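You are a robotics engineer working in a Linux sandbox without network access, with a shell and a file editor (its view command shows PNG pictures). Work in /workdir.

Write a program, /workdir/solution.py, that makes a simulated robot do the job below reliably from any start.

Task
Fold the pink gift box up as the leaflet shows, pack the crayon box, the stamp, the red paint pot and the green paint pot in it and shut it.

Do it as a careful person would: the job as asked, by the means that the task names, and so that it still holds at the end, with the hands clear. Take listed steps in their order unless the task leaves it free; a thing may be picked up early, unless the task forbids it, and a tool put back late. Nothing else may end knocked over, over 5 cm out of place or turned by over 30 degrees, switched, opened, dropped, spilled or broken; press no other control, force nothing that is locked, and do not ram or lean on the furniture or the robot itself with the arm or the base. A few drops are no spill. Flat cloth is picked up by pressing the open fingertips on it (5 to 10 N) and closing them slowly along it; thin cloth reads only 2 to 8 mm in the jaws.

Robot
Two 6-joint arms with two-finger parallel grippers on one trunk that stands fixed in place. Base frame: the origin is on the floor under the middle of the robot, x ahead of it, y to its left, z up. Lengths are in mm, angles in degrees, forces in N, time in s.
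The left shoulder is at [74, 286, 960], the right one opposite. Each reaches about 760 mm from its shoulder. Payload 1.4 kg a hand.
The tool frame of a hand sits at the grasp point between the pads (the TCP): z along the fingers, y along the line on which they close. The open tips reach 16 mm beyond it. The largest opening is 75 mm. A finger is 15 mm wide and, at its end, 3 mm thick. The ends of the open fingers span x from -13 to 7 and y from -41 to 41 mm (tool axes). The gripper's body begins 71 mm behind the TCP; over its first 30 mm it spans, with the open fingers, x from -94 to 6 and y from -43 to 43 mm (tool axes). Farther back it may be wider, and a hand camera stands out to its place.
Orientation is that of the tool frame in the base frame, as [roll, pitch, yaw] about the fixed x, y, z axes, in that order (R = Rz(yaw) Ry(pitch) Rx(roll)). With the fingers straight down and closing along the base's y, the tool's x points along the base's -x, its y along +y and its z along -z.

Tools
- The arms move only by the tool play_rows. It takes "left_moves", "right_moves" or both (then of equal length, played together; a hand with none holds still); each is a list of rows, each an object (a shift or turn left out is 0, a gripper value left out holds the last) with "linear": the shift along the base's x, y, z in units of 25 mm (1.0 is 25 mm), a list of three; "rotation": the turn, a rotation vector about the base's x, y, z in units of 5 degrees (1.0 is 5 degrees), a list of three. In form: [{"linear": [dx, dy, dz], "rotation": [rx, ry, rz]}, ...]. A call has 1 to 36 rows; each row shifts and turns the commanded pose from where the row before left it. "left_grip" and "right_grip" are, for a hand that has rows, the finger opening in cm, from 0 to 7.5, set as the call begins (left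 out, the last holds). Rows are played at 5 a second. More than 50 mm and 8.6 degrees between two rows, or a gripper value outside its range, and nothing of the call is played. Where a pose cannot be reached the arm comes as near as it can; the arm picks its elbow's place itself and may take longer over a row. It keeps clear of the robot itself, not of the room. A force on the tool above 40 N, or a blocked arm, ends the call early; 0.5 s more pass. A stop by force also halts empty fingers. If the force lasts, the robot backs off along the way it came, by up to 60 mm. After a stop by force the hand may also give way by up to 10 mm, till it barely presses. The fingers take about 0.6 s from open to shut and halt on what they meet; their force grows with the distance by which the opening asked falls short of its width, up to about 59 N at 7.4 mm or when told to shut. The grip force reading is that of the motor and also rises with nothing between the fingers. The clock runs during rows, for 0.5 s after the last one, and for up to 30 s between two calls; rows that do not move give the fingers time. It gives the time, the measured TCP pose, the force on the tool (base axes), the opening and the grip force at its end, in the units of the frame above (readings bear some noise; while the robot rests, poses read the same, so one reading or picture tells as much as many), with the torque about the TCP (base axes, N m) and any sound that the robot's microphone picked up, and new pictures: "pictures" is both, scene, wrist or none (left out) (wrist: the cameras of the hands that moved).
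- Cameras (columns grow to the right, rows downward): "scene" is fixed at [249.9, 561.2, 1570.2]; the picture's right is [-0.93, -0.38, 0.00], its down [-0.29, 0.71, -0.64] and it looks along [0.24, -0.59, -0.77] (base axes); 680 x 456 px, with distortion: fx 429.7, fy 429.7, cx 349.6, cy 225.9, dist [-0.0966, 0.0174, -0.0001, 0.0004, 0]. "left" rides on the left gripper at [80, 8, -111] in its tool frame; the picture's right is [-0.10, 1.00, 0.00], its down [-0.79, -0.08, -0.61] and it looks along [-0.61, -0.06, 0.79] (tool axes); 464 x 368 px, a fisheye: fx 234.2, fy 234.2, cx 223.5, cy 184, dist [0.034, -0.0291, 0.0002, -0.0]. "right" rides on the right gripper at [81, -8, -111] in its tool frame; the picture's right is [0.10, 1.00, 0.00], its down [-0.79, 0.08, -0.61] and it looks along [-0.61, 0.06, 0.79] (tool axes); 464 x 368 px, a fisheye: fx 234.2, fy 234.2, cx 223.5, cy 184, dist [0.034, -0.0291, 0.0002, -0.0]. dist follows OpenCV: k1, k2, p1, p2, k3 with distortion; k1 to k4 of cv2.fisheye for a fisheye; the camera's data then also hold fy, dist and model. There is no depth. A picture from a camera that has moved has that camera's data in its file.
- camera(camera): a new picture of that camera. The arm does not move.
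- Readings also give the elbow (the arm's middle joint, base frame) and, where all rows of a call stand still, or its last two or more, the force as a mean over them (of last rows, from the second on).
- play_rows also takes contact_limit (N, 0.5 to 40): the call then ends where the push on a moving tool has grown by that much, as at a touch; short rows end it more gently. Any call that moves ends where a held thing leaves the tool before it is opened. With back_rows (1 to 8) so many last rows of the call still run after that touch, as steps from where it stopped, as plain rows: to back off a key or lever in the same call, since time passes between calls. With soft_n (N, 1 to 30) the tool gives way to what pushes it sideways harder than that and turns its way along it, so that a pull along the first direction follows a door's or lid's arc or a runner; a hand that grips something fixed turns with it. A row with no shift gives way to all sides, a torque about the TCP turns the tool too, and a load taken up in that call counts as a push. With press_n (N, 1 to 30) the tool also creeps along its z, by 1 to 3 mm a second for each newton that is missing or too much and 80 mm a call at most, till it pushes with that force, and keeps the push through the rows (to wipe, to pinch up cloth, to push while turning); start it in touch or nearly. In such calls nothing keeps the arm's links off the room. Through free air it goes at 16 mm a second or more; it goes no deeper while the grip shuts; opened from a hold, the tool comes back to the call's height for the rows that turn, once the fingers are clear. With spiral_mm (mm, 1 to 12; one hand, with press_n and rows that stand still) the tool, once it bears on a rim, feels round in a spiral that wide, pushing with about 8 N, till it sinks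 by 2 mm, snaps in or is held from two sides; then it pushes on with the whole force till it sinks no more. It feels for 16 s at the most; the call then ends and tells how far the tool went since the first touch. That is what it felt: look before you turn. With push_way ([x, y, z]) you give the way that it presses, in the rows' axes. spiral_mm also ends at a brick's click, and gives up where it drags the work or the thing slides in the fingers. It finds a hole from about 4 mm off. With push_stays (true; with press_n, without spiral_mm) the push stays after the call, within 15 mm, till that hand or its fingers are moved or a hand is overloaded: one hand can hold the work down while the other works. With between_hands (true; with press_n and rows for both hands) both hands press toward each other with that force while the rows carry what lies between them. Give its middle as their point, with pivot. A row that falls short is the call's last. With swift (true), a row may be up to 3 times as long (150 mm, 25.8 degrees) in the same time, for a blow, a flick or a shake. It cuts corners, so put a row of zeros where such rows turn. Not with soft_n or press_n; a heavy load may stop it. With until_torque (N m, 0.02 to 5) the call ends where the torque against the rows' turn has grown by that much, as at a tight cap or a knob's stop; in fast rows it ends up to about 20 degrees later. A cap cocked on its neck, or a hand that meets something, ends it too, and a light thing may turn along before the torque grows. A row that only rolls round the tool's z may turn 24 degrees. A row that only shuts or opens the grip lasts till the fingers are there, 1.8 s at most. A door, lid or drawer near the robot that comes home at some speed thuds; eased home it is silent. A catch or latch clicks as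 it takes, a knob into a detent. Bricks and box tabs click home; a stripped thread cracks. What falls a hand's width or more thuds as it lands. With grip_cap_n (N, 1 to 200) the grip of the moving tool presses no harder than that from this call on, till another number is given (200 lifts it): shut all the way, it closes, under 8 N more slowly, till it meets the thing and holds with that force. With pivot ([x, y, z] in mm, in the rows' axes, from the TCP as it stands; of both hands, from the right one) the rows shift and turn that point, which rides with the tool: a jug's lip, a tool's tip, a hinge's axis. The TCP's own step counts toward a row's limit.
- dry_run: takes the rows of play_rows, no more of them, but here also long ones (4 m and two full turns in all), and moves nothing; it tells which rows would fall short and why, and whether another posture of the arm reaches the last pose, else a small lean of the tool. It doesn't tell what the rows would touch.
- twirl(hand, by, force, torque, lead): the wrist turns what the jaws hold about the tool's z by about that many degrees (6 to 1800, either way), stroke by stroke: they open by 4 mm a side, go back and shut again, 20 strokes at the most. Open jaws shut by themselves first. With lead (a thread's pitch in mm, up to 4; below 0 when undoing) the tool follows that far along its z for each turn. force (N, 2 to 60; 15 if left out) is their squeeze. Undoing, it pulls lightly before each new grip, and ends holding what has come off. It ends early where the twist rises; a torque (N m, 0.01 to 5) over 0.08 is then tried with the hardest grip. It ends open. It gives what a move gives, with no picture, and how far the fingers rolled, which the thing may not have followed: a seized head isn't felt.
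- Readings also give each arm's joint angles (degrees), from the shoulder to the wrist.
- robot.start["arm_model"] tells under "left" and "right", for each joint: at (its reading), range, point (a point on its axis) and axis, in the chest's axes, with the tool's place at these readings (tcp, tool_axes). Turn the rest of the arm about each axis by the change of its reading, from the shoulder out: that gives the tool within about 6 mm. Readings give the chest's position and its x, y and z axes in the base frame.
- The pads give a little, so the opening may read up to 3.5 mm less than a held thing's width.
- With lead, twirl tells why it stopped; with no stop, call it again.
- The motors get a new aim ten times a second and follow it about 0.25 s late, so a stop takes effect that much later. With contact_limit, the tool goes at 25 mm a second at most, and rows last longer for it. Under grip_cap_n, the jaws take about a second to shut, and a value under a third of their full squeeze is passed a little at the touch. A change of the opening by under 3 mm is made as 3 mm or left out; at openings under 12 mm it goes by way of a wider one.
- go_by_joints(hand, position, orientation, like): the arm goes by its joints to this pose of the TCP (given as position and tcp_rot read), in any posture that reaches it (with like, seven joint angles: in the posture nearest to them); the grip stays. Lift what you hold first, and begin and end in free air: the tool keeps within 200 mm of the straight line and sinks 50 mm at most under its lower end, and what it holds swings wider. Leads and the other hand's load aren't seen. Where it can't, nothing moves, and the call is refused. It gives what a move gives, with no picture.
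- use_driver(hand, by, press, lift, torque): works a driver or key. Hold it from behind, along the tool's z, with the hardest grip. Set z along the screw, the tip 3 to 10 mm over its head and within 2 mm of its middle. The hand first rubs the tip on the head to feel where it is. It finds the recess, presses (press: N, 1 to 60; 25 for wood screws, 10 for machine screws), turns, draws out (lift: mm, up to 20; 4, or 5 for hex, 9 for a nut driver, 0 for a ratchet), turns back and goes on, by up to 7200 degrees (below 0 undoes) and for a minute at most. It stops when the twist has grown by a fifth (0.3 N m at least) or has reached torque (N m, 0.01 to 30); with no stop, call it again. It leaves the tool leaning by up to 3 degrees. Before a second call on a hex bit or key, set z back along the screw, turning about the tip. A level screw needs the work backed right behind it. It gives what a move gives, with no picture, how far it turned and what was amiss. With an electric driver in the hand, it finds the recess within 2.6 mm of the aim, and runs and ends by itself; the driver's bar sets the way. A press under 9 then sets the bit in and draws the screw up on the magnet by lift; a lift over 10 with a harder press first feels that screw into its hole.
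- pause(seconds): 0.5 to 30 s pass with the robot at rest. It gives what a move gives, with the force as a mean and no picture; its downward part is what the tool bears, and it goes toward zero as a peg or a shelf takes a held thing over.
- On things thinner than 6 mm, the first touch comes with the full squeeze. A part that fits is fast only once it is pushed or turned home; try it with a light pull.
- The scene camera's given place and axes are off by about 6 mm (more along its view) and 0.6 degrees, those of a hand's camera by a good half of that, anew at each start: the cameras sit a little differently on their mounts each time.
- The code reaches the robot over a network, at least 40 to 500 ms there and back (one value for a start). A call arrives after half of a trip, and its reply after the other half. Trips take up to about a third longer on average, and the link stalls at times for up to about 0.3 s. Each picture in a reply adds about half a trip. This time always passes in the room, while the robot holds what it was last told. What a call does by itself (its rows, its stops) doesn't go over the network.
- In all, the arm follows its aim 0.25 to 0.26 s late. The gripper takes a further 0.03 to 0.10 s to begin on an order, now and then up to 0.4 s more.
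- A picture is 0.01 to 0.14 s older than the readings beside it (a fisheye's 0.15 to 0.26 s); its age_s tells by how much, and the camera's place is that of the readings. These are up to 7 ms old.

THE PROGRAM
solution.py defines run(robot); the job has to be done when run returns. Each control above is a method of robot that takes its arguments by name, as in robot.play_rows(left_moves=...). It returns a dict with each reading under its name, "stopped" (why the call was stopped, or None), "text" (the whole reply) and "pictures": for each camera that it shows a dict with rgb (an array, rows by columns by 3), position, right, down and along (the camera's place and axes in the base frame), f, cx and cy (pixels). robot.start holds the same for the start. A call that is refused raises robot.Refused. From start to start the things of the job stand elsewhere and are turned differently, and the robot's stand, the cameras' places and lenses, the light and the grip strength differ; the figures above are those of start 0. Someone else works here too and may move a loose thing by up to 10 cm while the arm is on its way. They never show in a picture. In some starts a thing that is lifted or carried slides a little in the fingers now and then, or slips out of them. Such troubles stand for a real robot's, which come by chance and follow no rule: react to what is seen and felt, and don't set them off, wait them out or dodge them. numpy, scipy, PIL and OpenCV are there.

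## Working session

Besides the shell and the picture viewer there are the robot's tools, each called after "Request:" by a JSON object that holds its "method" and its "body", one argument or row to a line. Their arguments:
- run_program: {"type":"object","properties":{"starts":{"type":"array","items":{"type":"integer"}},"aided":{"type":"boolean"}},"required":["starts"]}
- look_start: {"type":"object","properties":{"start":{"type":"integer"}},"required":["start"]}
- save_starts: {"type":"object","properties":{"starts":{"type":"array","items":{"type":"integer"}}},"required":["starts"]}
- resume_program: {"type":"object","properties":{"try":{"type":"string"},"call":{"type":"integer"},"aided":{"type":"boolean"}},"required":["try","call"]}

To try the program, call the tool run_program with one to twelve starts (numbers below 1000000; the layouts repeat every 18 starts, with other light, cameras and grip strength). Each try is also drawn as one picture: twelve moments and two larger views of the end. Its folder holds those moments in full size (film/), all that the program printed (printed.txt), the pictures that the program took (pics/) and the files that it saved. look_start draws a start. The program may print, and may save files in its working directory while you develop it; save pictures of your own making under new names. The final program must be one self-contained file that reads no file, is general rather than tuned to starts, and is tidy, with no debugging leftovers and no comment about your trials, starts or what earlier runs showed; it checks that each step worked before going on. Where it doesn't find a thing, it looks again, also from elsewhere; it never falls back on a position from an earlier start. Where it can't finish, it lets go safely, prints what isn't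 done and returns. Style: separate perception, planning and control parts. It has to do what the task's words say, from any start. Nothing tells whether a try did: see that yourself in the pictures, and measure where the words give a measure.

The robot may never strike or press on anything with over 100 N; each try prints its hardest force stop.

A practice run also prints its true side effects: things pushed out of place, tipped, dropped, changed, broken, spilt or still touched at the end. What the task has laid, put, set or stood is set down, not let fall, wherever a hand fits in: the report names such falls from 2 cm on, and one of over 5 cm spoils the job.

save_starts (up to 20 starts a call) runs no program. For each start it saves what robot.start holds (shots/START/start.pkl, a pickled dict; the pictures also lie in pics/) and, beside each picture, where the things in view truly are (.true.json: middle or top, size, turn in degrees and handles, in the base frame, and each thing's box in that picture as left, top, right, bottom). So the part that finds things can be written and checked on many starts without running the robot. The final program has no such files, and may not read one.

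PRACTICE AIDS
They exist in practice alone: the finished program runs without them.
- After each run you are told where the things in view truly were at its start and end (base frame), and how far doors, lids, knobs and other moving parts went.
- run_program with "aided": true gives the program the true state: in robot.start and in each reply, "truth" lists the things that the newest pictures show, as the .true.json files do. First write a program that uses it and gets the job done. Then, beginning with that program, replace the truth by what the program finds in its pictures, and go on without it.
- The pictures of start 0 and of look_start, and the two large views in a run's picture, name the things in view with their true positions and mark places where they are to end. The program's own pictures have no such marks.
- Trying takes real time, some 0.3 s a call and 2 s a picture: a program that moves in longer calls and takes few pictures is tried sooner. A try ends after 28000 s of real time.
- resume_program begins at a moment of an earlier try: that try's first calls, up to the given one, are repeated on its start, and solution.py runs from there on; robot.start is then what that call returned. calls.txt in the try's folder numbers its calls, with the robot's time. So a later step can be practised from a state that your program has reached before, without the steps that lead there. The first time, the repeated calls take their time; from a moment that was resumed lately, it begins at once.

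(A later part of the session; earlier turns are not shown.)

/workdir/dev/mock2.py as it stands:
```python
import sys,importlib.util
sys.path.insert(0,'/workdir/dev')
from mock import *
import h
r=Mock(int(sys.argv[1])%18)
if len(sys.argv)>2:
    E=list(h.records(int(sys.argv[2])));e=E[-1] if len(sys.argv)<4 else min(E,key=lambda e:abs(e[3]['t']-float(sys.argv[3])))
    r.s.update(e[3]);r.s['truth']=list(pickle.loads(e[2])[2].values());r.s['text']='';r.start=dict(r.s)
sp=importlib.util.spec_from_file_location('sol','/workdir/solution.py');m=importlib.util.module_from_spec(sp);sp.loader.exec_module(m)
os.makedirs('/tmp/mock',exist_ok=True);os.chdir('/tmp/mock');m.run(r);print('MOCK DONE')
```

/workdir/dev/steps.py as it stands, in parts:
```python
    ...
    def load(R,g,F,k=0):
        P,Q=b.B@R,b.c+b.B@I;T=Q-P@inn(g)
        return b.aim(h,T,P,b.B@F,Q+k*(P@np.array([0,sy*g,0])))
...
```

```bash
cd /workdir; cat src/3_act.py src/4_job.py dev/h.py dev/m.sh
```

```text
# ======================================================================================
# Control: playing strokes on soft arms
# ======================================================================================

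BASE_FRAME = np.zeros(3)
LONGEST_PULL = 0.085    # m by which a command may lie beyond the tool before the arm counts as blocked


class Halted(Trouble):
    """A move ended early."""


class Arms:
    """Moves the hands to true poses, allowing for the arms' estimated errors and for their give."""

    def __init__(self, robot, estimate):
        self.robot, self.estimate, self.readings = robot, estimate, robot.start
        self.command = {hand: self.read_pose(hand) for hand in HANDS}
        self.clicks = 0

    def read_pose(self, hand):
        roll, pitch, yaw = self.readings[hand + '_tcp_rot']
        return vec(*self.readings[hand + '_position']), rot_z(yaw) @ rot_y(pitch) @ rot_x(roll)

    def joints(self, hand):
        return inverse(self.read_pose(hand), hand)

    def gap(self, hand):
        return self.readings[hand + '_finger_gap']

    def station(self, hand, box):
        """Where the hand is, in the frame of this box."""
        position, rotation = self.estimate.tool_pose(self.joints(hand), hand)
        back = rot_z(-box[2])
        return Station(back @ (position + rotation @ TIP - [box[0], box[1], TABLE]), back @ rotation)

    def picture(self, camera):
        return View(self.robot.camera(camera=camera)['pictures'][camera])

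    def aim(self, hand, station, box):
        """The pose to command so that the hand truly is at the station and exerts its force."""
        position, rotation = wanted = placed(station, box)
        for _ in range(3):
            reached = self.estimate.tool_pose(inverse((position, rotation), hand), hand)
            position, rotation = position + wanted[0] - reached[0], wanted[1] @ reached[1].T @ rotation
        q = inverse((position, rotation), hand)
        if station.force is not None:
            bearing = station.spot if station.bearing is None else station.bearing
            give = lever_arms(q, hand, position + rotation @ bearing) @ rot_z(box[2]) @ station.force / JOINT_STIFFNESS
            pull = np.linalg.norm(give @ lever_arms(q, hand, position))
            q = q + np.degrees(give) * min(1, LONGEST_PULL / (pull + 1e-9))
        return forward(np.clip(q, JOINT_LOW, JOINT_HIGH), hand)

    def _rows(self, hand, poses, pace):
        """Rows from the commanded pose through these poses. Wide turns follow the joints, without sinking."""
        rows, last = [], self.command[hand]
        for pose in poses:
            between = []
            if np.linalg.norm(turn_of(pose[1] @ last[1].T)) > 25:
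                floor = min(last[0][2], pose[0][2])
                joints = np.linspace(inverse(last, hand), inverse(pose, hand), 5)[1:-1]
                between = [(np.maximum(p, [-np.inf, -np.inf, floor]), r) for p, r in (forward(q, hand) for q in joints)]
            for step in between + [pose]:
                shift, rotation = step[0] - last[0], turn_of(step[1] @ last[1].T)
                count = int(max(np.linalg.norm(shift) / pace, np.linalg.norm(rotation) / 8.4)) + 1
                rows += [{'linear': (shift / count / 25).tolist(), 'rotation': (rotation / count / 5).tolist()}] * count
                last = step
        return rows

    def play(self, hand, strokes, box=None):
        """Plays strokes that are given in the frame of the box as it is estimated, or of another one."""
        box = self.estimate.box if box is None else box
        for stroke in strokes:
            poses = [self.aim(hand, station, box) for station in stroke.stations] or [self.command[hand]]
            rows = self._rows(hand, poses, stroke.pace) + [{'linear': [0, 0, 0]}] * stroke.rest
            grip = {} if stroke.gap is None else {hand + '_grip': float(np.clip(stroke.gap, 0, 75)) / 10}
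            for first in range(0, len(rows), 36):
                try:
                    self.readings = self.robot.play_rows(**{hand + '_moves': rows[first:first + 36]}, **grip,
                                                         grip_cap_n=stroke.cap)
                    stopped = self.readings['stopped'] or 'out of reach' in self.readings['text'] and 'out of reach'
                except self.robot.Refused as refusal:
                    stopped = refusal
                self.clicks += 'click' in self.readings['text']
                if stopped:
                    self.command[hand] = self.read_pose(hand)
                    raise Halted(f'the {hand} hand was halted ({stopped})')
            self.command[hand] = poses[-1]

    def withdraw(self, hand, gap):
        """Opens the jaws and lifts the hand straight up from where it is."""
        here = self.station(hand, BASE_FRAME)
        above = here._replace(point=vec(*here.point[:2], max(here.point[2] + 30, 90)))
        self.play(hand, [Stroke([here._replace(point=here.point + 2 * UP)], gap), Stroke([above], pace=25)], BASE_FRAME)

    def attempt(self, hand, strokes, box=None, gap=None):
        """Plays the strokes and tells whether they ran through. If not, the hand is withdrawn with that gap."""
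        try:
            self.play(hand, strokes, box)
        except Halted:
            self.withdraw(hand, gap)
            return False
        return True


# ======================================================================================
# The job: each step is played, looked at and repeated where it fell short
# ======================================================================================

class Job:
    def __init__(self, robot):
        self.estimate = Estimate()
        self.arms = Arms(robot, self.estimate)
        self.press = 28

    def angles(self):
        return {name: self.estimate.angle(name) for name in PANELS}

    def glance(self, hand):
        return self.estimate.absorb(self.arms.picture(hand), hand, self.arms.joints(hand), self.arms.gap(hand))

    def view_from(self, hand, station):
        self.arms.attempt(hand, [Stroke([station], 75, rest=1)])
        return self.glance(hand)

    def look(self, hand, target=(0, 0)):
        """Updates the estimate from where the hand is and, if that does not show enough, from elsewhere."""
        if self.glance(hand) and not self.estimate.unsure:
            return
        for attempt, station in enumerate(viewpoints(vec(*target), hand, self.estimate.box)[:4]):
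            if self.view_from(hand, station):
                if not self.estimate.unsure or attempt > 0:
                    self.estimate.unsure.clear()
                    return
            else:
                self.estimate.box_moved(35)
        raise Trouble('the box was not found')

    def learn_arm(self, hand, target):
        """Views of the box in several postures tell the arm's errors."""
        box = self.estimate.box
        to_shoulder = rot_z(-box[2]) @ (shoulder(hand) - placed(Station(vec(*target, 0), np.eye(3)), box)[0])
        heading = np.degrees(np.arctan2(to_shoulder[1], to_shoulder[0]))
        for roll, lean, height in ((80, 0, 130), (0, -20, 100), (-80, 20, 90), (0, 0, 80)):
            camera = cos_sin(heading + roll)
            station = Station(vec(*(target - 30 * camera), height), attitude(camera, cos_sin(heading + 90), lean))
            if joint_margin(placed(station, box), hand) > 9:
                self.view_from(hand, station)

    def find_box(self):
        scene = self.arms.picture('scene')
        score, box = search_box(scene, vec(430, 210, 0), np.zeros(len(PANELS)), 200, 48)
        self.estimate.box_moved(0, box)
        self.glance('left')
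        self.learn_arm('left', vec(-30, -40))

    def crease(self, name, wanted, end):
        """Folds a panel over, in rounds, till it springs back to no less than the wanted angle."""
        overfolds = 0
        for _ in range(9):
            angle, box = self.estimate.angle(name), self.estimate.box
            if angle >= wanted - 4 * overfolds:
                return
            strokes, last = max((pinch_round(name, angle, end, side, self.press) for side in (-1, 1)),
                                key=lambda plan: least_margin(plan[0][:1], 'left', box))
            if self.arms.attempt('left', strokes, gap=75):
                overfolds += last
            else:
                self.press = max(self.press - 1.5, 23)
            self.estimate.box_moved(3)
            self.estimate.panel_moved(name, wanted if last else angle + 14, angle - 8, 105)
            self.look('left', HINGES[name][1])
        raise Trouble(f'the {name} does not stay up')

    def slide_box(self, name, goals):
        """Takes the box by a raised side and slides it through these places."""
        box, angle = self.estimate.box, self.estimate.angle(name)
        side = max((-1, 1), key=lambda s: least_margin([Stroke(slide_path(wall_grip(name, angle, s, 17), box, goals))],
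                                                       'left', BASE_FRAME))
        grip, above = wall_grip(name, angle, side, 17), wall_grip(name, angle, side, 90)
        self.arms.play('left', [Stroke([above], 36), Stroke([grip], pace=25), Stroke([], 0, cap=20)])
        self.arms.play('left', [Stroke(slide_path(grip, box, goals), pace=49, cap=20, rest=1)], BASE_FRAME)
        self.estimate.box_moved(8, goals[-1])
        self.arms.play('left', [Stroke([], 36), Stroke([above], pace=40)])
        self.estimate.panel_moved(name, angle)
        self.look('left')

    def hold(self, hand, place, tool):
        """Presses the box down. Gives the strokes that let go of it."""
        begin, end = hold_down(place, tool, 30)
        self.arms.play(hand, begin)
        return end

    def tuck_ear(self, hand, name):
        side = 'side' + name[-1]
        for end in (125, 135, 145):
            self.arms.play(hand, ear_sweep(name, self.estimate.angle(side), self.estimate.angle(name), end))
            self.estimate.box_moved(2)
            self.estimate.panel_moved(side, self.estimate.angle(side))
            self.estimate.panel_moved(name, 72, -4, 110)
            self.glance(hand)
            if self.estimate.angle(name) > 55:
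                return
        raise Trouble(f'the {name} does not stay in')
"""practice harness: loads src/*.py, spies on the robot, keeps checkpoints"""
import glob,pickle,time,sys,os,threading
for _f in sorted(glob.glob('/workdir/src/[0-9]_*.py')):exec(compile(open(_f).read(),_f,'exec'))
np.set_printoptions(precision=1,suppress=True,linewidth=170)
TN={'front':'front wall','top':'wall top','inner':'inner wall','back':'back wall','lid':'lid','flap':'lid flap'}
for _m,_w in(('-','right'),('+','left')):TN.update({'side'+_m:_w+' side','front ear'+_m:_w+' front ear','back ear'+_m:_w+' back ear','wing'+_m:_w+' lid wing'})
SH={n:''.join(w[0] for w in n.strip('+-').split())+n[-1] if n[-1] in'+-' else n for n in PANELS}
def watchdog(spy,total,idle=200):
    t0=time.time()
    def w():
        for _ in range(100000):
            time.sleep(2)
            if time.time()-t0>total or time.time()-spy.beat>idle:
                print('WATCHDOG',flush=True);import faulthandler;faulthandler.dump_traceback(sys.stderr)
                import _thread;_thread.interrupt_main();time.sleep(20);os._exit(3)
    threading.Thread(target=w,daemon=True).start()
def key(r):return np.r_[r['t']*.3,r['left_position'],r['right_position'],r['left_finger_gap']*.3,r['right_finger_gap']*.3]
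class Spy:
    def __init__(s,robot,total=1500):
        s.r=robot;s.start=robot.start;s.Refused=robot.Refused;s.last=robot.start;s.truth={};s.fresh={};s.job=None;s.beat=time.time();s.n=0;s.blob=None;s.snaps=0
        s.note(robot.start);watchdog(s,total);s.f=open('ck.pkl','wb');s.mock=type(robot).__name__=='Mock'
    def note(s,r):
        s.beat=time.time()
        if 'left_position' in r:s.last=r
        if r.get('truth'):s.fresh={x['name']:x for x in r['truth']};s.truth.update(s.fresh)
    def keep(s):
        j=s.job
        if j is None:return
        blob=pickle.dumps(({k:v for k,v in j.__dict__.items() if k not in('arms','estimate')},j.estimate.__dict__,s.truth))
        pickle.dump((key(s.last),{k:v for k,v in j.arms.__dict__.items() if k not in('robot','estimate','readings')},None if blob==s.blob else blob,{k:v for k,v in s.last.items() if k not in('pictures','truth','arm_model')}),s.f);s.blob=blob;s.f.flush()
    def __getattr__(s,name):
        def call(**k):
            s.keep();r=getattr(s.r,name)(**k);s.note(r);s.n+=1
            for l in r['text'].split('\n'):
                if ':' not in l[:26] and 'joints allow' not in l and l.strip() and name!='camera' or any(w in l for w in('sound','click','reach','short','heard')):print('   >>',s.n,l[:170])
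            if name=='camera' and not s.mock:
                p=dict(r['pictures'][k['camera']]);p['rgb']=cv2.imencode('.png',p['rgb'])[1]
                pickle.dump(dict(cam=k['camera'],pic=p,last={k:v for k,v in s.last.items() if k!='pictures'},truth=s.truth,est=s.job.estimate.__dict__),open('snap%03d.pkl'%s.snaps,'wb'))
            s.snaps+=name=='camera'
            return r
        return call
    def restore(s,run):
        best=None
        for e in records(run):
            d=abs(e[0]-key(s.start)).max()
            if best is None or d<=best[0]+1e-6:best=(d,e)
        j=s.job;a,b,t=pickle.loads(best[1][2]);j.__dict__.update(a);j.estimate.__dict__.update(b);j.arms.__dict__.update(best[1][1]);s.truth={**t,**s.truth};print('restored %.1f'%best[0])
def records(run):
    f=open(glob.glob('/workdir/runs/%03d_*/ck.pkl'%run)[0],'rb');blob=None
    for _ in range(5000):
        try:e=pickle.load(f)
        except EOFError:return
        blob=e[2] or blob;yield e[0],e[1],blob,e[3]
def true_box(T):b=T['pink gift box'];return vec(*b['centre'][:2],b['yaw']-180)
class DevJob(Job):
    def __init__(s,robot,run=None,total=1500):
        spy=Spy(robot,total);super().__init__(spy);spy.job=s;DevJob.spy=spy
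        if run is not None and robot.start['t']>0:spy.restore(run)
    def glance(s,hand):
        E=s.estimate;un=list(E.unsure)
        if s.spy.mock:E.unsure.clear();return True
        ok=super().glance(hand);T=s.spy.truth;txt=''
        if T:
            e=E.box-true_box(T);e[2]=wrap(e[2]);F=s.spy.fresh;txt=str(e)
            for n in PANELS:
                a=F.get('pink gift box '+TN[n],{}).get('now')
                if a is not None and(n in un or abs(a-E.angle(n))>4):txt+=' %s %.0f/%.0f'%(SH[n],E.angle(n),a)
        else:txt=str(E.box)+' '.join(' %s %.0f'%(SH[n],E.angle(n)) for n in un)
        print(' see%d'%(s.spy.snaps-1),'t%.0f'%s.spy.last['t'],hand[0],'ok' if ok else 'NO','%d/%d'%E.quality[:2],txt,'?%s'%list(E.unsure) if E.unsure else '');return ok
    def true(s,tag='',cam='scene',adopt=False):
        s.arms.picture(cam);F=s.spy.fresh;T=s.spy.truth
        A={n:F['pink gift box '+TN[n]]['now'] for n in PANELS if 'pink gift box '+TN[n] in F}
        print(' TRUE%d'%(s.spy.snaps-1),tag,true_box(T),'z',T['pink gift box']['centre'][2],' '.join('%s=%.0f'%(SH[n],a) for n,a in A.items() if abs(a)>1.5))
        if adopt:
            for n,a in A.items():s.estimate.panel_moved(n,a,spread=1);s.estimate.unsure.pop(n,None)
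    def sync(s,h):
        L=s.spy.last;s.arms.readings=s.spy.go_by_joints(hand=h,position=list(L[h+'_position']),orientation=list(L[h+'_tcp_rot']),like=list(L[h+'_joint angles']))
        r=L[h+'_tcp_rot'];s.arms.command[h]=(vec(*L[h+'_position']),rot_z(r[2])@rot_y(r[1])@rot_x(r[0]))
    def st(s,tag,h):
        x=s.arms.station(h,s.estimate.box);L=s.spy.last
        print('  ',tag,h[0],'tip',x.point,'lean',-np.degrees(np.arcsin(x.attitude[:2,2])),'F',rot_z(-s.estimate.box[2])@L[h+'_ft_force'],'gap',L[h+'_finger_gap'],'gf',L[h+'_gripper_force'],'t%.0f'%L['t'])
    def trace(s,h,strokes,cam=None,skip=0):
        for i,k in enumerate(strokes):
            s.arms.play(h,[k])
            if i>=skip:
                s.st('s%d'%i,h)
                if cam:s.true('',cam)
def split(strokes,n=1):
    out=[]
    for k in strokes:
        S=k.stations
        out+=[k._replace(stations=S[i:i+n]) for i in range(0,len(S),n)] or [k]
    return out
def main(robot,plan,run=None,total=1500):
    j=DevJob(robot,run,total)
    try:plan(j)
    except Trouble as e:print('TROUBLE',e)
    j.spy.keep();print('calls',j.spy.n,'t',j.spy.last['t'])
#!/bin/bash
cd /workdir; timeout 100 python3 dev/mock2.py "$@" 2>&1 | grep -v -e ' tip \[' -e ' TRUE' | tail -12
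```

```bash
cd /workdir; cat src/1_see.py; cat dev/mock2.py dev/sheet.py
```

```text
# ======================================================================================
# Perception
# ======================================================================================

FINGERTIP = vec(7, 2, 16)       # the corner of a finger that its camera sees; y is counted from the pad


def camera_mount(hand):
    side = mirror(hand)
    u, _, v = np.linalg.svd(np.array([[-0.098 * side, -0.787, -0.609], [0.995, -0.078 * side, -0.06 * side],
                                      [0, -0.612, 0.791]]))
    return vec(80, 8 * side, -111), u @ v


def sample(image, pixels, outside=np.nan):
    """The image's values at these pixels."""
    flat = pixels.reshape(-1, 2).astype(np.float32)
    padded = np.pad(flat, ((0, -len(flat) % 512 or 512), (0, 0))).reshape(-1, 512, 2)
    values = cv2.remap(image, padded, None, cv2.INTER_LINEAR, borderMode=cv2.BORDER_CONSTANT,
                       borderValue=(outside,) * 3)
    return values.reshape(-1, *image.shape[2:])[:len(flat)].reshape(*pixels.shape[:-1], *image.shape[2:])


def disc(size):
    return cv2.getStructuringElement(cv2.MORPH_ELLIPSE, (size, size))


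class View:
    """One picture, with its lens, its place and the colour measures that are read from it."""

    def __init__(self, picture):
        self.fisheye = picture['model'] == 'fisheye'
        self.k = np.array(picture['dist'], float)
        self.focal, self.centre = vec(picture['f'], picture['fy']), vec(picture['cx'], picture['cy'])
        u, _, v = np.linalg.svd(np.column_stack([picture['right'], picture['down'], picture['along']]))
        self.eye, self.axes = np.array(picture['position'], float), u @ v
        self.rgb = cv2.GaussianBlur(np.asarray(picture['rgb'], np.float32), (0, 0), 0.7)
        self.value = self.rgb.max(-1)
        magenta = self.rgb[..., 0] + self.rgb[..., 2] - 2 * self.rgb[..., 1]
        smooth = cv2.GaussianBlur(magenta, (0, 0), 1.2)
        grey = (smooth > -0.08 * self.value - 3) & (smooth < 0.24 * self.value + 5)
        dark = (grey & (self.value < 0.42 * np.percentile(self.value, 90))).astype(np.uint8)
        robot = cv2.dilate(cv2.morphologyEx(dark, cv2.MORPH_OPEN, disc(9)), disc(17)) & dark
        self.hidden = cv2.dilate(robot, disc(5)) > 0
        self.magenta = np.where(self.hidden, np.nan, magenta).astype(np.float32)
        pink = np.clip((magenta / (self.value + 60) - 0.04) / 0.08, 0, 1)
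        self.pink = cv2.GaussianBlur(np.where(self.hidden, 0, 2 * pink - 1).astype(np.float32), (0, 0), 2)

    def lens(self, points):
        """Pixels of points given in the camera's axes."""
        k = self.k
        if self.fisheye:
            radius = np.hypot(points[..., 0], points[..., 1]) + 1e-9
            angle = np.arctan2(radius, points[..., 2])
            bent = np.where(angle > 1.3, 9, angle * np.polyval([*k[::-1], 1], angle * angle))
            return points[..., :2] * (bent / radius)[..., None] * self.focal + self.centre
        flat = points[..., :2] / np.maximum(points[..., 2:], 1e-3)
        square = np.minimum((flat * flat).sum(-1, keepdims=True), 2.0)
        return flat * np.polyval([k[4], k[1], k[0], 1], square) * self.focal + self.centre

    def project(self, points):
        return self.lens((points - self.eye) @ self.axes)


def fingertip_error(view, hand, gap):
    """How far the fingertips lie from where the camera's given mount puts them, or None if unclear."""
    place, axes = camera_mount(hand)
    tips = np.array([FINGERTIP * [1, side, 1] + [0, side * gap / 2, 0] for side in (-1, 1)])
    found = []
    for x0, y0 in view.lens((tips - place) @ axes).round().astype(int) - [30, 22]:
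        patch = cv2.resize(view.value[y0:y0 + 56, x0:x0 + 60], None, fx=4, fy=4, interpolation=cv2.INTER_CUBIC)
        finger, ground = np.percentile(patch[-30:], 12), np.median(patch[:60])
        labels = cv2.connectedComponents((patch < (finger + ground) / 2).astype(np.uint8))[1]
        if ground - finger < 60 or not labels[-1].any():
            return None
        rows, columns = np.nonzero(labels == np.bincount(labels[-1][labels[-1] > 0]).argmax())
        top = rows.min()
        if top < 4 or np.ptp(columns[rows < top + 24]) > 50:
            return None
        found.append([x0 + (columns[rows < top + 10].mean() + 0.5) / 4 - 0.5, y0 + (top + 0.5) / 4 - 0.5])
    fit = least_squares(lambda shift: (view.lens((tips + shift - place) @ axes) - found).ravel(), np.zeros(3))
    return fit.x if abs(fit.fun).max() < 1 and np.linalg.norm(fit.x) < 16 else None


# Spread of an arm's errors: joint zeros, tool pose, give under torque, backlash, pose of the arm's foot.
ARM_SPREAD = np.array([[1, 1, 1, 3, 3, 3], [4, 4, 4, 0.5, 0.5, 0.5], [0.01, 0.1, 0.2, 0.5, 0.5, 0.5],
                       [0.01, 0.01, 0.01, 0.2, 0.3, 0.3], [8, 8, 8, 0.6, 0.6, 0.6]])


def erring_pose(errors, q, hand, torques):
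    """The true pose of the frame that carries the camera, given the arm's errors."""
    zeros, tool, give, backlash, foot = errors.reshape(5, 6) * ARM_SPREAD
    position, rotation = forward(q + zeros + give * torques + backlash * np.tanh(torques / 0.05), hand)
    base, tilt = shoulder(hand) - 60 * UP, turn(foot[3:])
    return base + tilt @ (position + rotation @ tool[:3] - base) + foot[:3], tilt @ rotation @ turn(tool[3:])


class Outline:
    """The edges of the box that a view should show: steps from pink to not pink, and cut edges on pink."""

    def __init__(self, view, box, angles, chosen):
        rotations, shifts = panel_frames(angles)
        self.origin = vec(box[0], box[1], TABLE)
        self.rotations, self.shifts = rot_z(box[2]) @ rotations, shifts @ rot_z(box[2]).T + self.origin
        frames = self.rotations[BLANK.frame[chosen]]
        point = np.einsum('nij,nj->ni', frames, BLANK.point[chosen]) + self.shifts[BLANK.frame[chosen]]
        out, face, slot = np.einsum('nij,nj->ni', frames, BLANK.out[chosen]), frames[..., 2], BLANK.slot[chosen]
        distance = np.linalg.norm(view.eye - point, axis=1)
        toward, along = (view.eye - point) / distance[:, None], np.cross(face, out)
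        across = unit(np.cross(along, toward))
        width = np.where(slot, 5 * abs((out * across).sum(1)), CARD * abs((face * across).sum(1)))
        beside = across * (width / 2 + 2.5 * distance / view.focal[0])[:, None]
        hits = BLANK.first_hit(self.rotations, self.shifts, view.eye,
                               np.vstack([point, point - beside, point + beside])).reshape(3, -1)
        before, behind = np.isfinite(hits[1]), np.isfinite(hits[2])
        cut_shows = BLANK.cut[chosen] & ((toward * out).sum(1) > 0.15) | slot
        step = (before != behind) & (abs((along * toward).sum(1)) < 0.93)
        line = before & behind & cut_shows & (width * view.focal[0] / distance > 1.3)
        keep = (step | line) & (hits[0] > 1 - 4 / distance)
        across *= np.where(before, 1, -1)[:, None]
        point += across * (width * np.where(line, 0, np.where(cut_shows, -0.17, 0.5)))[:, None]
        self.point, self.across, self.line = point[keep], across[keep], line[keep]
        self.rides_on = BLANK.rides_on[chosen][keep]
        self.pixel = view.project(self.point)
        tangent = unit(view.project(self.point + along[keep]) - self.pixel)
        self.normal = tangent[:, ::-1] * [1, -1]
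        self.scale = ((view.project(self.point + self.across) - self.pixel) * self.normal).sum(1)
        self.normal *= np.sign(self.scale)[:, None]
        self.scale = abs(self.scale)
        self.width = width[keep] * self.scale

    def measure(self, view, span):
        """Per point: how far off (pixels) the best edge within span lies, if there is one, and if it is in sight."""
        span = np.broadcast_to(span, len(self.point))
        offsets = np.arange(-np.ceil(span.max(initial=1)), np.ceil(span.max(initial=1)) + 0.1, 0.5)
        centre = self.pixel[:, None] + self.normal[:, None] * offsets[:, None]
        reach = (self.normal * np.where(self.line, self.width / 2 + 2.2, 2)[:, None])[:, None]
        near, middle, far = (sample(view.magenta, centre + k * reach) for k in (-1, 0, 1))
        rim, line = np.minimum(near, far), self.line[:, None]
        response = np.where(line, (near + far) / 2 - middle, near - far)
        clear = np.where(line, (rim > 15) & (rim - middle > 0.2 * (rim + 20)),
                         (near > 12) & (near - far > 0.45 * (abs(near) + abs(far) + 20)))
        away = abs(offsets) / span[:, None]
        merit = np.where(clear & (away <= 1), response * (1 - 0.4 * away ** 2), 0)
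        best = merit.argmax(1)
        peak = np.where(clear & (abs(offsets - offsets[best][:, None]) < 2.1), response, 0)
        weight = np.maximum(peak - 0.7 * peak.max(1, keepdims=True), 0)
        return (weight @ offsets / (weight.sum(1) + 1e-9), merit.max(1) > 0,
                np.isfinite(response[:, len(offsets) // 2]))

    def slopes(self, view):
        """How each point's pixel moves with the camera's pose, and with the box's pose and its angles."""
        def about(origin):
            return np.radians(np.cross(self.point - origin, self.across))

        columns = [self.across[:, 0], self.across[:, 1], about(self.origin)[:, 2]]
        for j, (_, point, out) in enumerate(HINGES.values()):
            rotation = self.rotations[j + 1]
            swing = about(rotation @ vec(*point, 0) + self.shifts[j + 1]) @ rotation @ vec(out[1], -out[0], 0)
            columns.append(swing * self.rides_on[:, j])
        scale = self.scale[:, None]
        return -np.hstack([self.across, about(view.eye)]) * scale, np.column_stack(columns) * scale


def search_box(view, box, angles, reach, swing, fine=False):
    """The box's place within reach and swing that best parts pink from not pink, and how well it does."""
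    outline = Outline(view, box, angles, slice(None, None, 2))
    point, across = outline.point[~outline.line] - outline.origin, outline.across[~outline.line]
    step = 4 if fine else 10
    grid = np.arange(-np.ceil(reach / step), np.ceil(reach / step) + 1) * step
    shifts = np.stack(np.meshgrid(grid, grid, [0]), -1).reshape(-1, 1, 3)
    best = (-np.inf, box)
    for yaw in np.arange(-np.ceil(swing * 3 / step), np.ceil(swing * 3 / step) + 1) * step / 3:
        inside, outside = (
            sample(view.pink, view.project((point + k * step * across) @ rot_z(yaw).T + outline.origin + shifts), 0)
            for k in (-1, 1))
        score = (np.minimum(inside, -outside) + 0.5 * (inside - outside)).sum(1) / (2 * len(point))
        score -= 0.02 * ((shifts[:, 0] ** 2).sum(1) / reach ** 2 + (yaw / swing) ** 2)
        if score.max() > best[0]:
            best = (score.max(), box + [*shifts[score.argmax(), 0, :2], yaw])
    return best if fine else search_box(view, best[1], angles, 10, 3, True)


class Estimate:
    """A Kalman filter over both arms' errors, the box's place (x, y, yaw) and its panels' angles."""

    ARM = {'left': slice(0, 30), 'right': slice(30, 60)}
    BOX, ANGLES, SHAPE, SLOP = slice(60, 63), slice(63, 77), slice(60, 77), slice(77, 83)

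    def __init__(self):
        self.mean = np.zeros(83)
        self.cov = np.diag(np.r_[np.ones(60), 400, 400, 16, np.full(14, 0.1), np.ones(6)])
        self.tip_errors = {hand: [] for hand in HANDS}
        self.unsure = {}

    @property
    def box(self):
        return self.mean[self.BOX].copy()

    def box_frame(self):
        return vec(*self.box[:2], TABLE), rot_z(self.box[2])

    def angle(self, name):
        return self.mean[self.ANGLES][PANELS.index(name)]

    def tool_pose(self, q, hand):
        position, rotation = erring_pose(self.mean[self.ARM[hand]], q, hand, gravity_torques(q, hand))
        return position + rotation @ np.median(self.tip_errors[hand] or [np.zeros(3)], 0), rotation

    def _reset(self, index, value, spread):
        self.mean[index], self.cov[index, :], self.cov[:, index] = value, 0, 0
        self.cov[index, index] = spread ** 2

    def box_moved(self, spread, to=None):
        """The box may have shifted by about this much, from where it was or from where it was taken to."""
        if to is not None:
            self.mean[self.BOX] = to
        self.cov[self.BOX, self.BOX] += np.diag([spread, spread, spread / 3]) ** 2

    def panel_moved(self, name, guess, low=None, high=None, spread=4):
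        """The panel should now stand at about guess; with low and high, the next views search that range."""
        self._reset(63 + PANELS.index(name), guess, spread)
        if low is not None:
            self.unsure[name] = (low, high)

    def _place_camera(self, view, state, q, hand, torques):
        """Puts the view where this state has it, and tells how its pose changes with the arm's errors."""
        place, axes = camera_mount(hand)

        def camera(errors):
            position, rotation = erring_pose(errors, q, hand, torques)
            return position + rotation @ place, rotation @ axes

        errors = state[self.ARM[hand]]
        eye, frame = camera(errors)
        view.eye, view.axes = eye + state[self.SLOP][:3], turn(state[self.SLOP][3:]) @ frame
        nudged = [camera(errors + 0.01 * nudge) for nudge in np.eye(30)]
        return np.array([[*(e - eye), *turn_of(f @ frame.T)] for e, f in nudged]).T / 0.01

    def _fit(self, view, state, arm, chosen, spans):
        """Moves the state until the chosen edges fit the view. Gives it with its covariance."""
        prior = np.linalg.inv(self.cov)
        for span in spans:
            camera_slopes = self._place_camera(view, state, *arm)
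            outline = Outline(view, state[self.BOX], state[self.ANGLES], chosen)
            error, found, _ = outline.measure(view, span)
            by_camera, by_shape = outline.slopes(view)
            slopes = np.zeros((len(error), len(state)))
            slopes[:, self.ARM[arm[1]]], slopes[:, self.SLOP] = by_camera @ camera_slopes, by_camera
            slopes[:, self.SHAPE] = by_shape
            step = np.zeros(len(state))
            for loose in (span, span / 2.5, span / 5):
                misfit = (error - slopes @ step) / max(loose, 0.8)
                weight = found / (1 + misfit ** 2) ** 2 / (1 + outline.scale ** 2 + (span / 4) ** 2)
                information = prior + slopes.T @ (slopes * weight[:, None])
                step = np.linalg.solve(information, slopes.T @ (weight * error) - prior @ (state - self.mean))
            state = state + step
        self._place_camera(view, state, *arm)
        return state, np.linalg.inv(information)

    @staticmethod
    def _support(view, box, angles, chosen, span):
        """How many of the chosen edge points are found, and how many are in sight."""
        error, found, in_sight = Outline(view, box, angles, chosen).measure(view, span)
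        return (found * in_sight * (1 - 0.5 * (error / span) ** 2)).sum(), in_sight.sum()

    def _scan(self, view, state, name):
        """The panel's best supported angle, or None where the view doesn't show it."""
        j = PANELS.index(name)
        angles, guess, best = state[self.ANGLES].copy(), self.angle(name), (3.0, None)
        for angles[j] in np.arange(self.unsure[name][0], self.unsure[name][1] + 1, 2.0):
            found, in_sight = self._support(view, state[self.BOX], angles, BLANK.rides_on[:, j], 3.0)
            score = found - 0.3 * in_sight - abs(angles[j] - guess) / 30
            if score > best[0]:
                best = (score, angles[j])
        return best[1]

    def absorb(self, view, hand, q, gap):
        """Takes in a hand camera's view. False, with nothing changed, if the box is not where it should be."""
        tip_error = fingertip_error(view, hand, gap) if gap > 45 else None
        if tip_error is not None:
            self.tip_errors[hand].append(tip_error)
        for i, spread in enumerate((0.6, 0.6, 0.6, 0.12, 0.12, 0.12)):
            self._reset(77 + i, 0, spread)
        arm, state = (q, hand, gravity_torques(q, hand)), self.mean.copy()
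        camera_slopes = self._place_camera(view, state, *arm)
        own = self.cov[self.ARM[hand], self.ARM[hand]]
        doubt = np.sqrt(np.diag(camera_slopes @ own @ camera_slopes.T)[3:].sum() * 25
                        + np.diag(self.cov)[self.BOX] @ [0.5, 0.5, 4])
        spans = (10, 6, 4, 3)
        if doubt > 6:
            state[self.BOX] = search_box(view, self.box, state[self.ANGLES], 3 * doubt, min(doubt, 30))[1]
            spans = (22, 16, 12) + spans
        steady = ~BLANK.rides_on[:, [PANELS.index(name) for name in self.unsure]].any(1)
        state, _ = self._fit(view, state, arm, steady, spans)
        found, in_sight = self._support(view, state[self.BOX], state[self.ANGLES], steady, 2.5)
        self.quality = (found, in_sight, doubt)
        if found < max(14, 0.45 * in_sight):
            return False
        for name in [name for name in PANELS if name in self.unsure]:
            angle = self._scan(view, state, name)
            if angle is not None:
                state[63 + PANELS.index(name)] = angle
                self.panel_moved(name, angle)
                del self.unsure[name]
        steady = ~BLANK.rides_on[:, [PANELS.index(name) for name in self.unsure]].any(1)
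        self.mean, self.cov = self._fit(view, state, arm, steady, (4, 3, 3))
        drift = np.r_[np.zeros(63), np.full(14, 0.1), np.zeros(6)]
        drift[self.ARM[hand]][:6] = (0.04 / ARM_SPREAD[0]) ** 2
        self.cov += np.diag(drift)
        return True
import sys,importlib.util
sys.path.insert(0,'/workdir/dev')
from mock import *
import h
r=Mock(int(sys.argv[1])%18)
if len(sys.argv)>2:
    E=list(h.records(int(sys.argv[2])));e=E[-1] if len(sys.argv)<4 else min(E,key=lambda e:abs(e[3]['t']-float(sys.argv[3])))
    r.s.update(e[3]);r.s['truth']=list(pickle.loads(e[2])[2].values());r.s['text']='';r.start=dict(r.s)
sp=importlib.util.spec_from_file_location('sol','/workdir/solution.py');m=importlib.util.module_from_spec(sp);sp.loader.exec_module(m)
os.makedirs('/tmp/mock',exist_ok=True);os.chdir('/tmp/mock');m.run(r);print('MOCK DONE')
import sys,pickle,glob,cv2,numpy as np
run=int(sys.argv[1]);ims=[]
for i in sys.argv[2:]:
    d=pickle.load(open(glob.glob('/workdir/runs/%03d_*/snap%03d.pkl'%(run,int(i)))[0],'rb'));im=cv2.imdecode(d['pic']['rgb'],1)[...,::-1].copy()
    if d['cam']=='scene':im=cv2.resize(im[140:416,200:548],(464,368),interpolation=cv2.INTER_CUBIC)
    cv2.putText(im,i,(4,18),0,.6,(0,255,255),2);ims.append(im)
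c=3 if len(ims)!=4 else 2;ims+=[ims[0]*0]*(-len(ims)%c)
cv2.imwrite('/tmp/m.png',np.vstack([np.hstack(ims[i:i+c]) for i in range(0,len(ims),c)]))
```

```bash
cd /workdir; cat runs/048_start11/printed.txt; ls runs/048_start11
```

```text
restored 0.3
 see0 t369 r ok 181/186 [-1.7  1.2  0.5] 
 see1 t373 r ok 213/219 [-1.6  1.3  0.5] 
 see2 t377 r ok 118/121 [-1.5  1.6  0.5] 
 see3 t382 r ok 177/197 [-1.8  1.4  0.5] 
 see4 t398 l ok 115/118 [-1.5 -0.8  0.4] 
 see5 t412 r ok 114/122 [-1.   1.   0.3] fe+ 70/70 
 see6 t420 r ok 166/181 [-0.6  0.6 -0. ] fe- 72/71 
 TRUE7  [ 363.  128. -180.] z 741.0 front=31 top=8 inner=2 s-=71 s+=71 fe-=71 fe+=70
 TRUE8 bent [ 363.  128. -180.] z 741.0 front=49 top=24 inner=8 s-=76 s+=76 fe-=75 fe+=75
   s0 r tip [ 2.1 56.9 72.6] lean [ 0.5 17.1] F [6.6 6.7 1.3] gap 0.0 gf 37.5 t449
 TRUE9  [ 363.  128. -180.] z 741.0 front=87 top=32 inner=10 s-=72 s+=72 fe-=94 fe+=94
   s1 r tip [-0.8 42.8 54.3] lean [0.5 4.9] F [4.1 2.4 9.5] gap 0.0 gf 36.8 t452
 TRUE10  [ 363.  128. -180.] z 741.0 front=93 top=54 inner=21 s-=80 s+=80 fe-=112 fe+=112
   s3 r tip [-0.4 65.5 50.4] lean [ 1.2 -0. ] F [-2.  -1.9  8.8] gap 45.2 gf 0.1 t458
 TRUE11  [ 363.  128. -180.] z 741.0 front=92 top=60 inner=25 s-=83 s+=83 fe-=113 fe+=113
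   s0 r tip [-0.3 66.  45.5] lean [1.  0.8] F [-4.1 -4.5 18. ] gap 45.2 gf 0.2 t460
 TRUE12  [ 363.  128. -180.] z 741.0 front=92 top=65 inner=29 s-=86 s+=86 fe-=112 fe+=112
   s0 r tip [-0.4 66.2 43.7] lean [1.1 1. ] F [-3.2 -3.2 18.9] gap 45.2 gf 0.2 t462
 TRUE13  [ 363.  128. -180.] z 741.0 front=92 top=65 inner=30 s-=87 s+=87 fe-=113 fe+=112
   s0 r tip [ 0.7 67.2 41.1] lean [0.6 0.5] F [-0.4 -0.4 22. ] gap 45.2 gf 0.5 t464
 TRUE14  [ 363.  128. -180.] z 741.0 front=92 top=65 inner=34 s-=88 s+=88 fe-=113 fe+=112
calls 54 t 464.5
calls.txt
ck.pkl
film
film.png
pics
printed.txt
snap000.pkl
snap001.pkl
snap002.pkl
snap003.pkl
snap004.pkl
snap005.pkl
snap006.pkl
snap007.pkl
snap008.pkl
snap009.pkl
snap010.pkl
snap011.pkl
snap012.pkl
snap013.pkl
snap014.pkl
solution.py
```

```bash
cd /workdir; python3 dev/sheet.py 48 8 9 10 11 13 14; ls runs/048_start11/film start0/pics; cat shots/11/pics/*scene*.true.json | python3 -c "
import json,sys
d=json.load(sys.stdin)
for x in (d if isinstance(d,list) else d.get('things',d)):print(json.dumps(x)[:420])
"
```

```text
runs/048_start11/film:
00_364s.png
01_365s.png
02_365s.png
03_385s.png
04_385s.png
05_406s.png
06_406s.png
07_429s.png
08_429s.png
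09_452s.png
10_452s.png
11_465s.png

start0/pics:
000_left.json
000_left.png
000_right.json
000_right.png
000_scene.json
000_scene.png
{"name": "pink gift box", "centre": [401.0, 124.0, 741.0], "size": [173.0, 153.0, 3.0], "yaw": -179.0, "tilt": 0, "foot_top_z": [740.0, 743.0], "box": [246, 240, 348, 311]}
{"name": "crayon box", "centre": [475.0, -313.0, 757.0], "size": [95.0, 52.0, 18.0], "yaw": -88.0, "tilt": 0, "foot_top_z": [748.0, 766.0]}
{"name": "pink gift box inside", "top": [402.0, 122.0, 743.0], "size": [146.0, 116.0], "yaw": -179.0}
{"name": "stamp", "centre": [310.0, -309.0, 758.0], "size": [40.0, 40.0, 21.0], "yaw": -97.0, "tilt": 0, "foot_top_z": [748.0, 769.0], "box": [414, 174, 429, 190]}
{"name": "red paint pot", "centre": [394.0, -273.0, 763.0], "size": [38.0, 38.0, 31.0], "yaw": -111.0, "tilt": 0, "foot_top_z": [748.0, 779.0]}
{"name": "green paint pot", "centre": [392.0, -349.0, 763.0], "size": [38.0, 38.0, 31.0], "yaw": -71.0, "tilt": 0, "foot_top_z": [748.0, 779.0]}
{"name": "pink gift box right back ear", "centre": [295.0, 23.0, 741.0], "handles": [[300.0, 4.0, 741.0]], "moves": "turns", "axis": [-1.0, -0.02, 0.0], "pivot": [294.0, 48.0, 741.0], "now": 0.0, "shut_open": [90.0, 0.0], "box": [348, 254, 370, 274]}
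{"name": "pink gift box right side", "centre": [292.0, 122.0, 741.0], "moves": "turns", "axis": [-0.02, 1.0, 0.0], "pivot": [315.0, 122.0, 741.0], "now": 0.0, "shut_open": [90.0, 0.0], "box": [311, 267, 364, 319]}
{"name": "goods board", "centre": [390.0, -311.0, 744.0], "size": [160.0, 260.0, 8.0], "yaw": -91.0, "tilt": 0, "foot_top_z": [740.0, 748.0], "box": [359, 167, 448, 209]}
{"name": "pink gift box right lid wing", "centre": [307.0, -74.0, 741.0], "handles": [[296.0, -85.0, 741.0]], "moves": "turns", "axis": [-0.02, 1.0, 0.0], "pivot": [324.0, -71.0, 741.0], "now": 0.0, "shut_open": [90.0, 0.0], "box": [357, 232, 375, 253]}
{"name": "pink gift box back wall", "centre": [404.0, 25.0, 741.0], "moves": "turns", "axis": [-1.0, -0.02, 0.0], "pivot": [403.0, 48.0, 741.0], "now": -0.0, "shut_open": [90.0, 0.0], "box": [285, 229, 357, 266]}
{"name": "pink gift box lid flap", "centre": [408.0, -158.0, 741.0], "handles": [[409.0, -169.0, 741.0]], "moves": "turns", "axis": [-1.0, -0.02, 0.0], "pivot": [408.0, -140.0, 741.0], "now": 0.0, "shut_open": [90.0, 0.0], "box": [330, 192, 371, 214]}
{"name": "pink gift box lid", "centre": [406.0, -69.0, 741.0], "moves": "turns", "axis": [-1.0, -0.02, 0.0], "pivot": [404.0, 3.0, 741.0], "now": 0.0, "shut_open": [90.0, 0.0], "box": [297, 198, 373, 253]}
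{"name": "pink gift box right front ear", "centre": [290.0, 223.0, 741.0], "handles": [[294.0, 246.0, 741.0]], "moves": "turns", "axis": [1.0, 0.02, 0.0], "pivot": [290.0, 195.0, 741.0], "now": -0.0, "shut_open": [90.0, 0.0], "box": [297, 310, 329, 336]}
{"name": "pink gift box front wall", "centre": [399.0, 223.0, 741.0], "moves": "turns", "axis": [1.0, 0.02, 0.0], "pivot": [400.0, 201.0, 741.0], "now": -0.0, "shut_open": [90.0, 0.0], "box": [232, 280, 311, 326]}
{"name": "pink gift box wall top", "centre": [398.0, 249.0, 741.0], "moves": "turns", "axis": [1.0, 0.02, 0.0], "pivot": [398.0, 246.0, 741.0], "now": -0.0, "shut_open": [90.0, 0.0], "box": [232, 293, 298, 326]}
```

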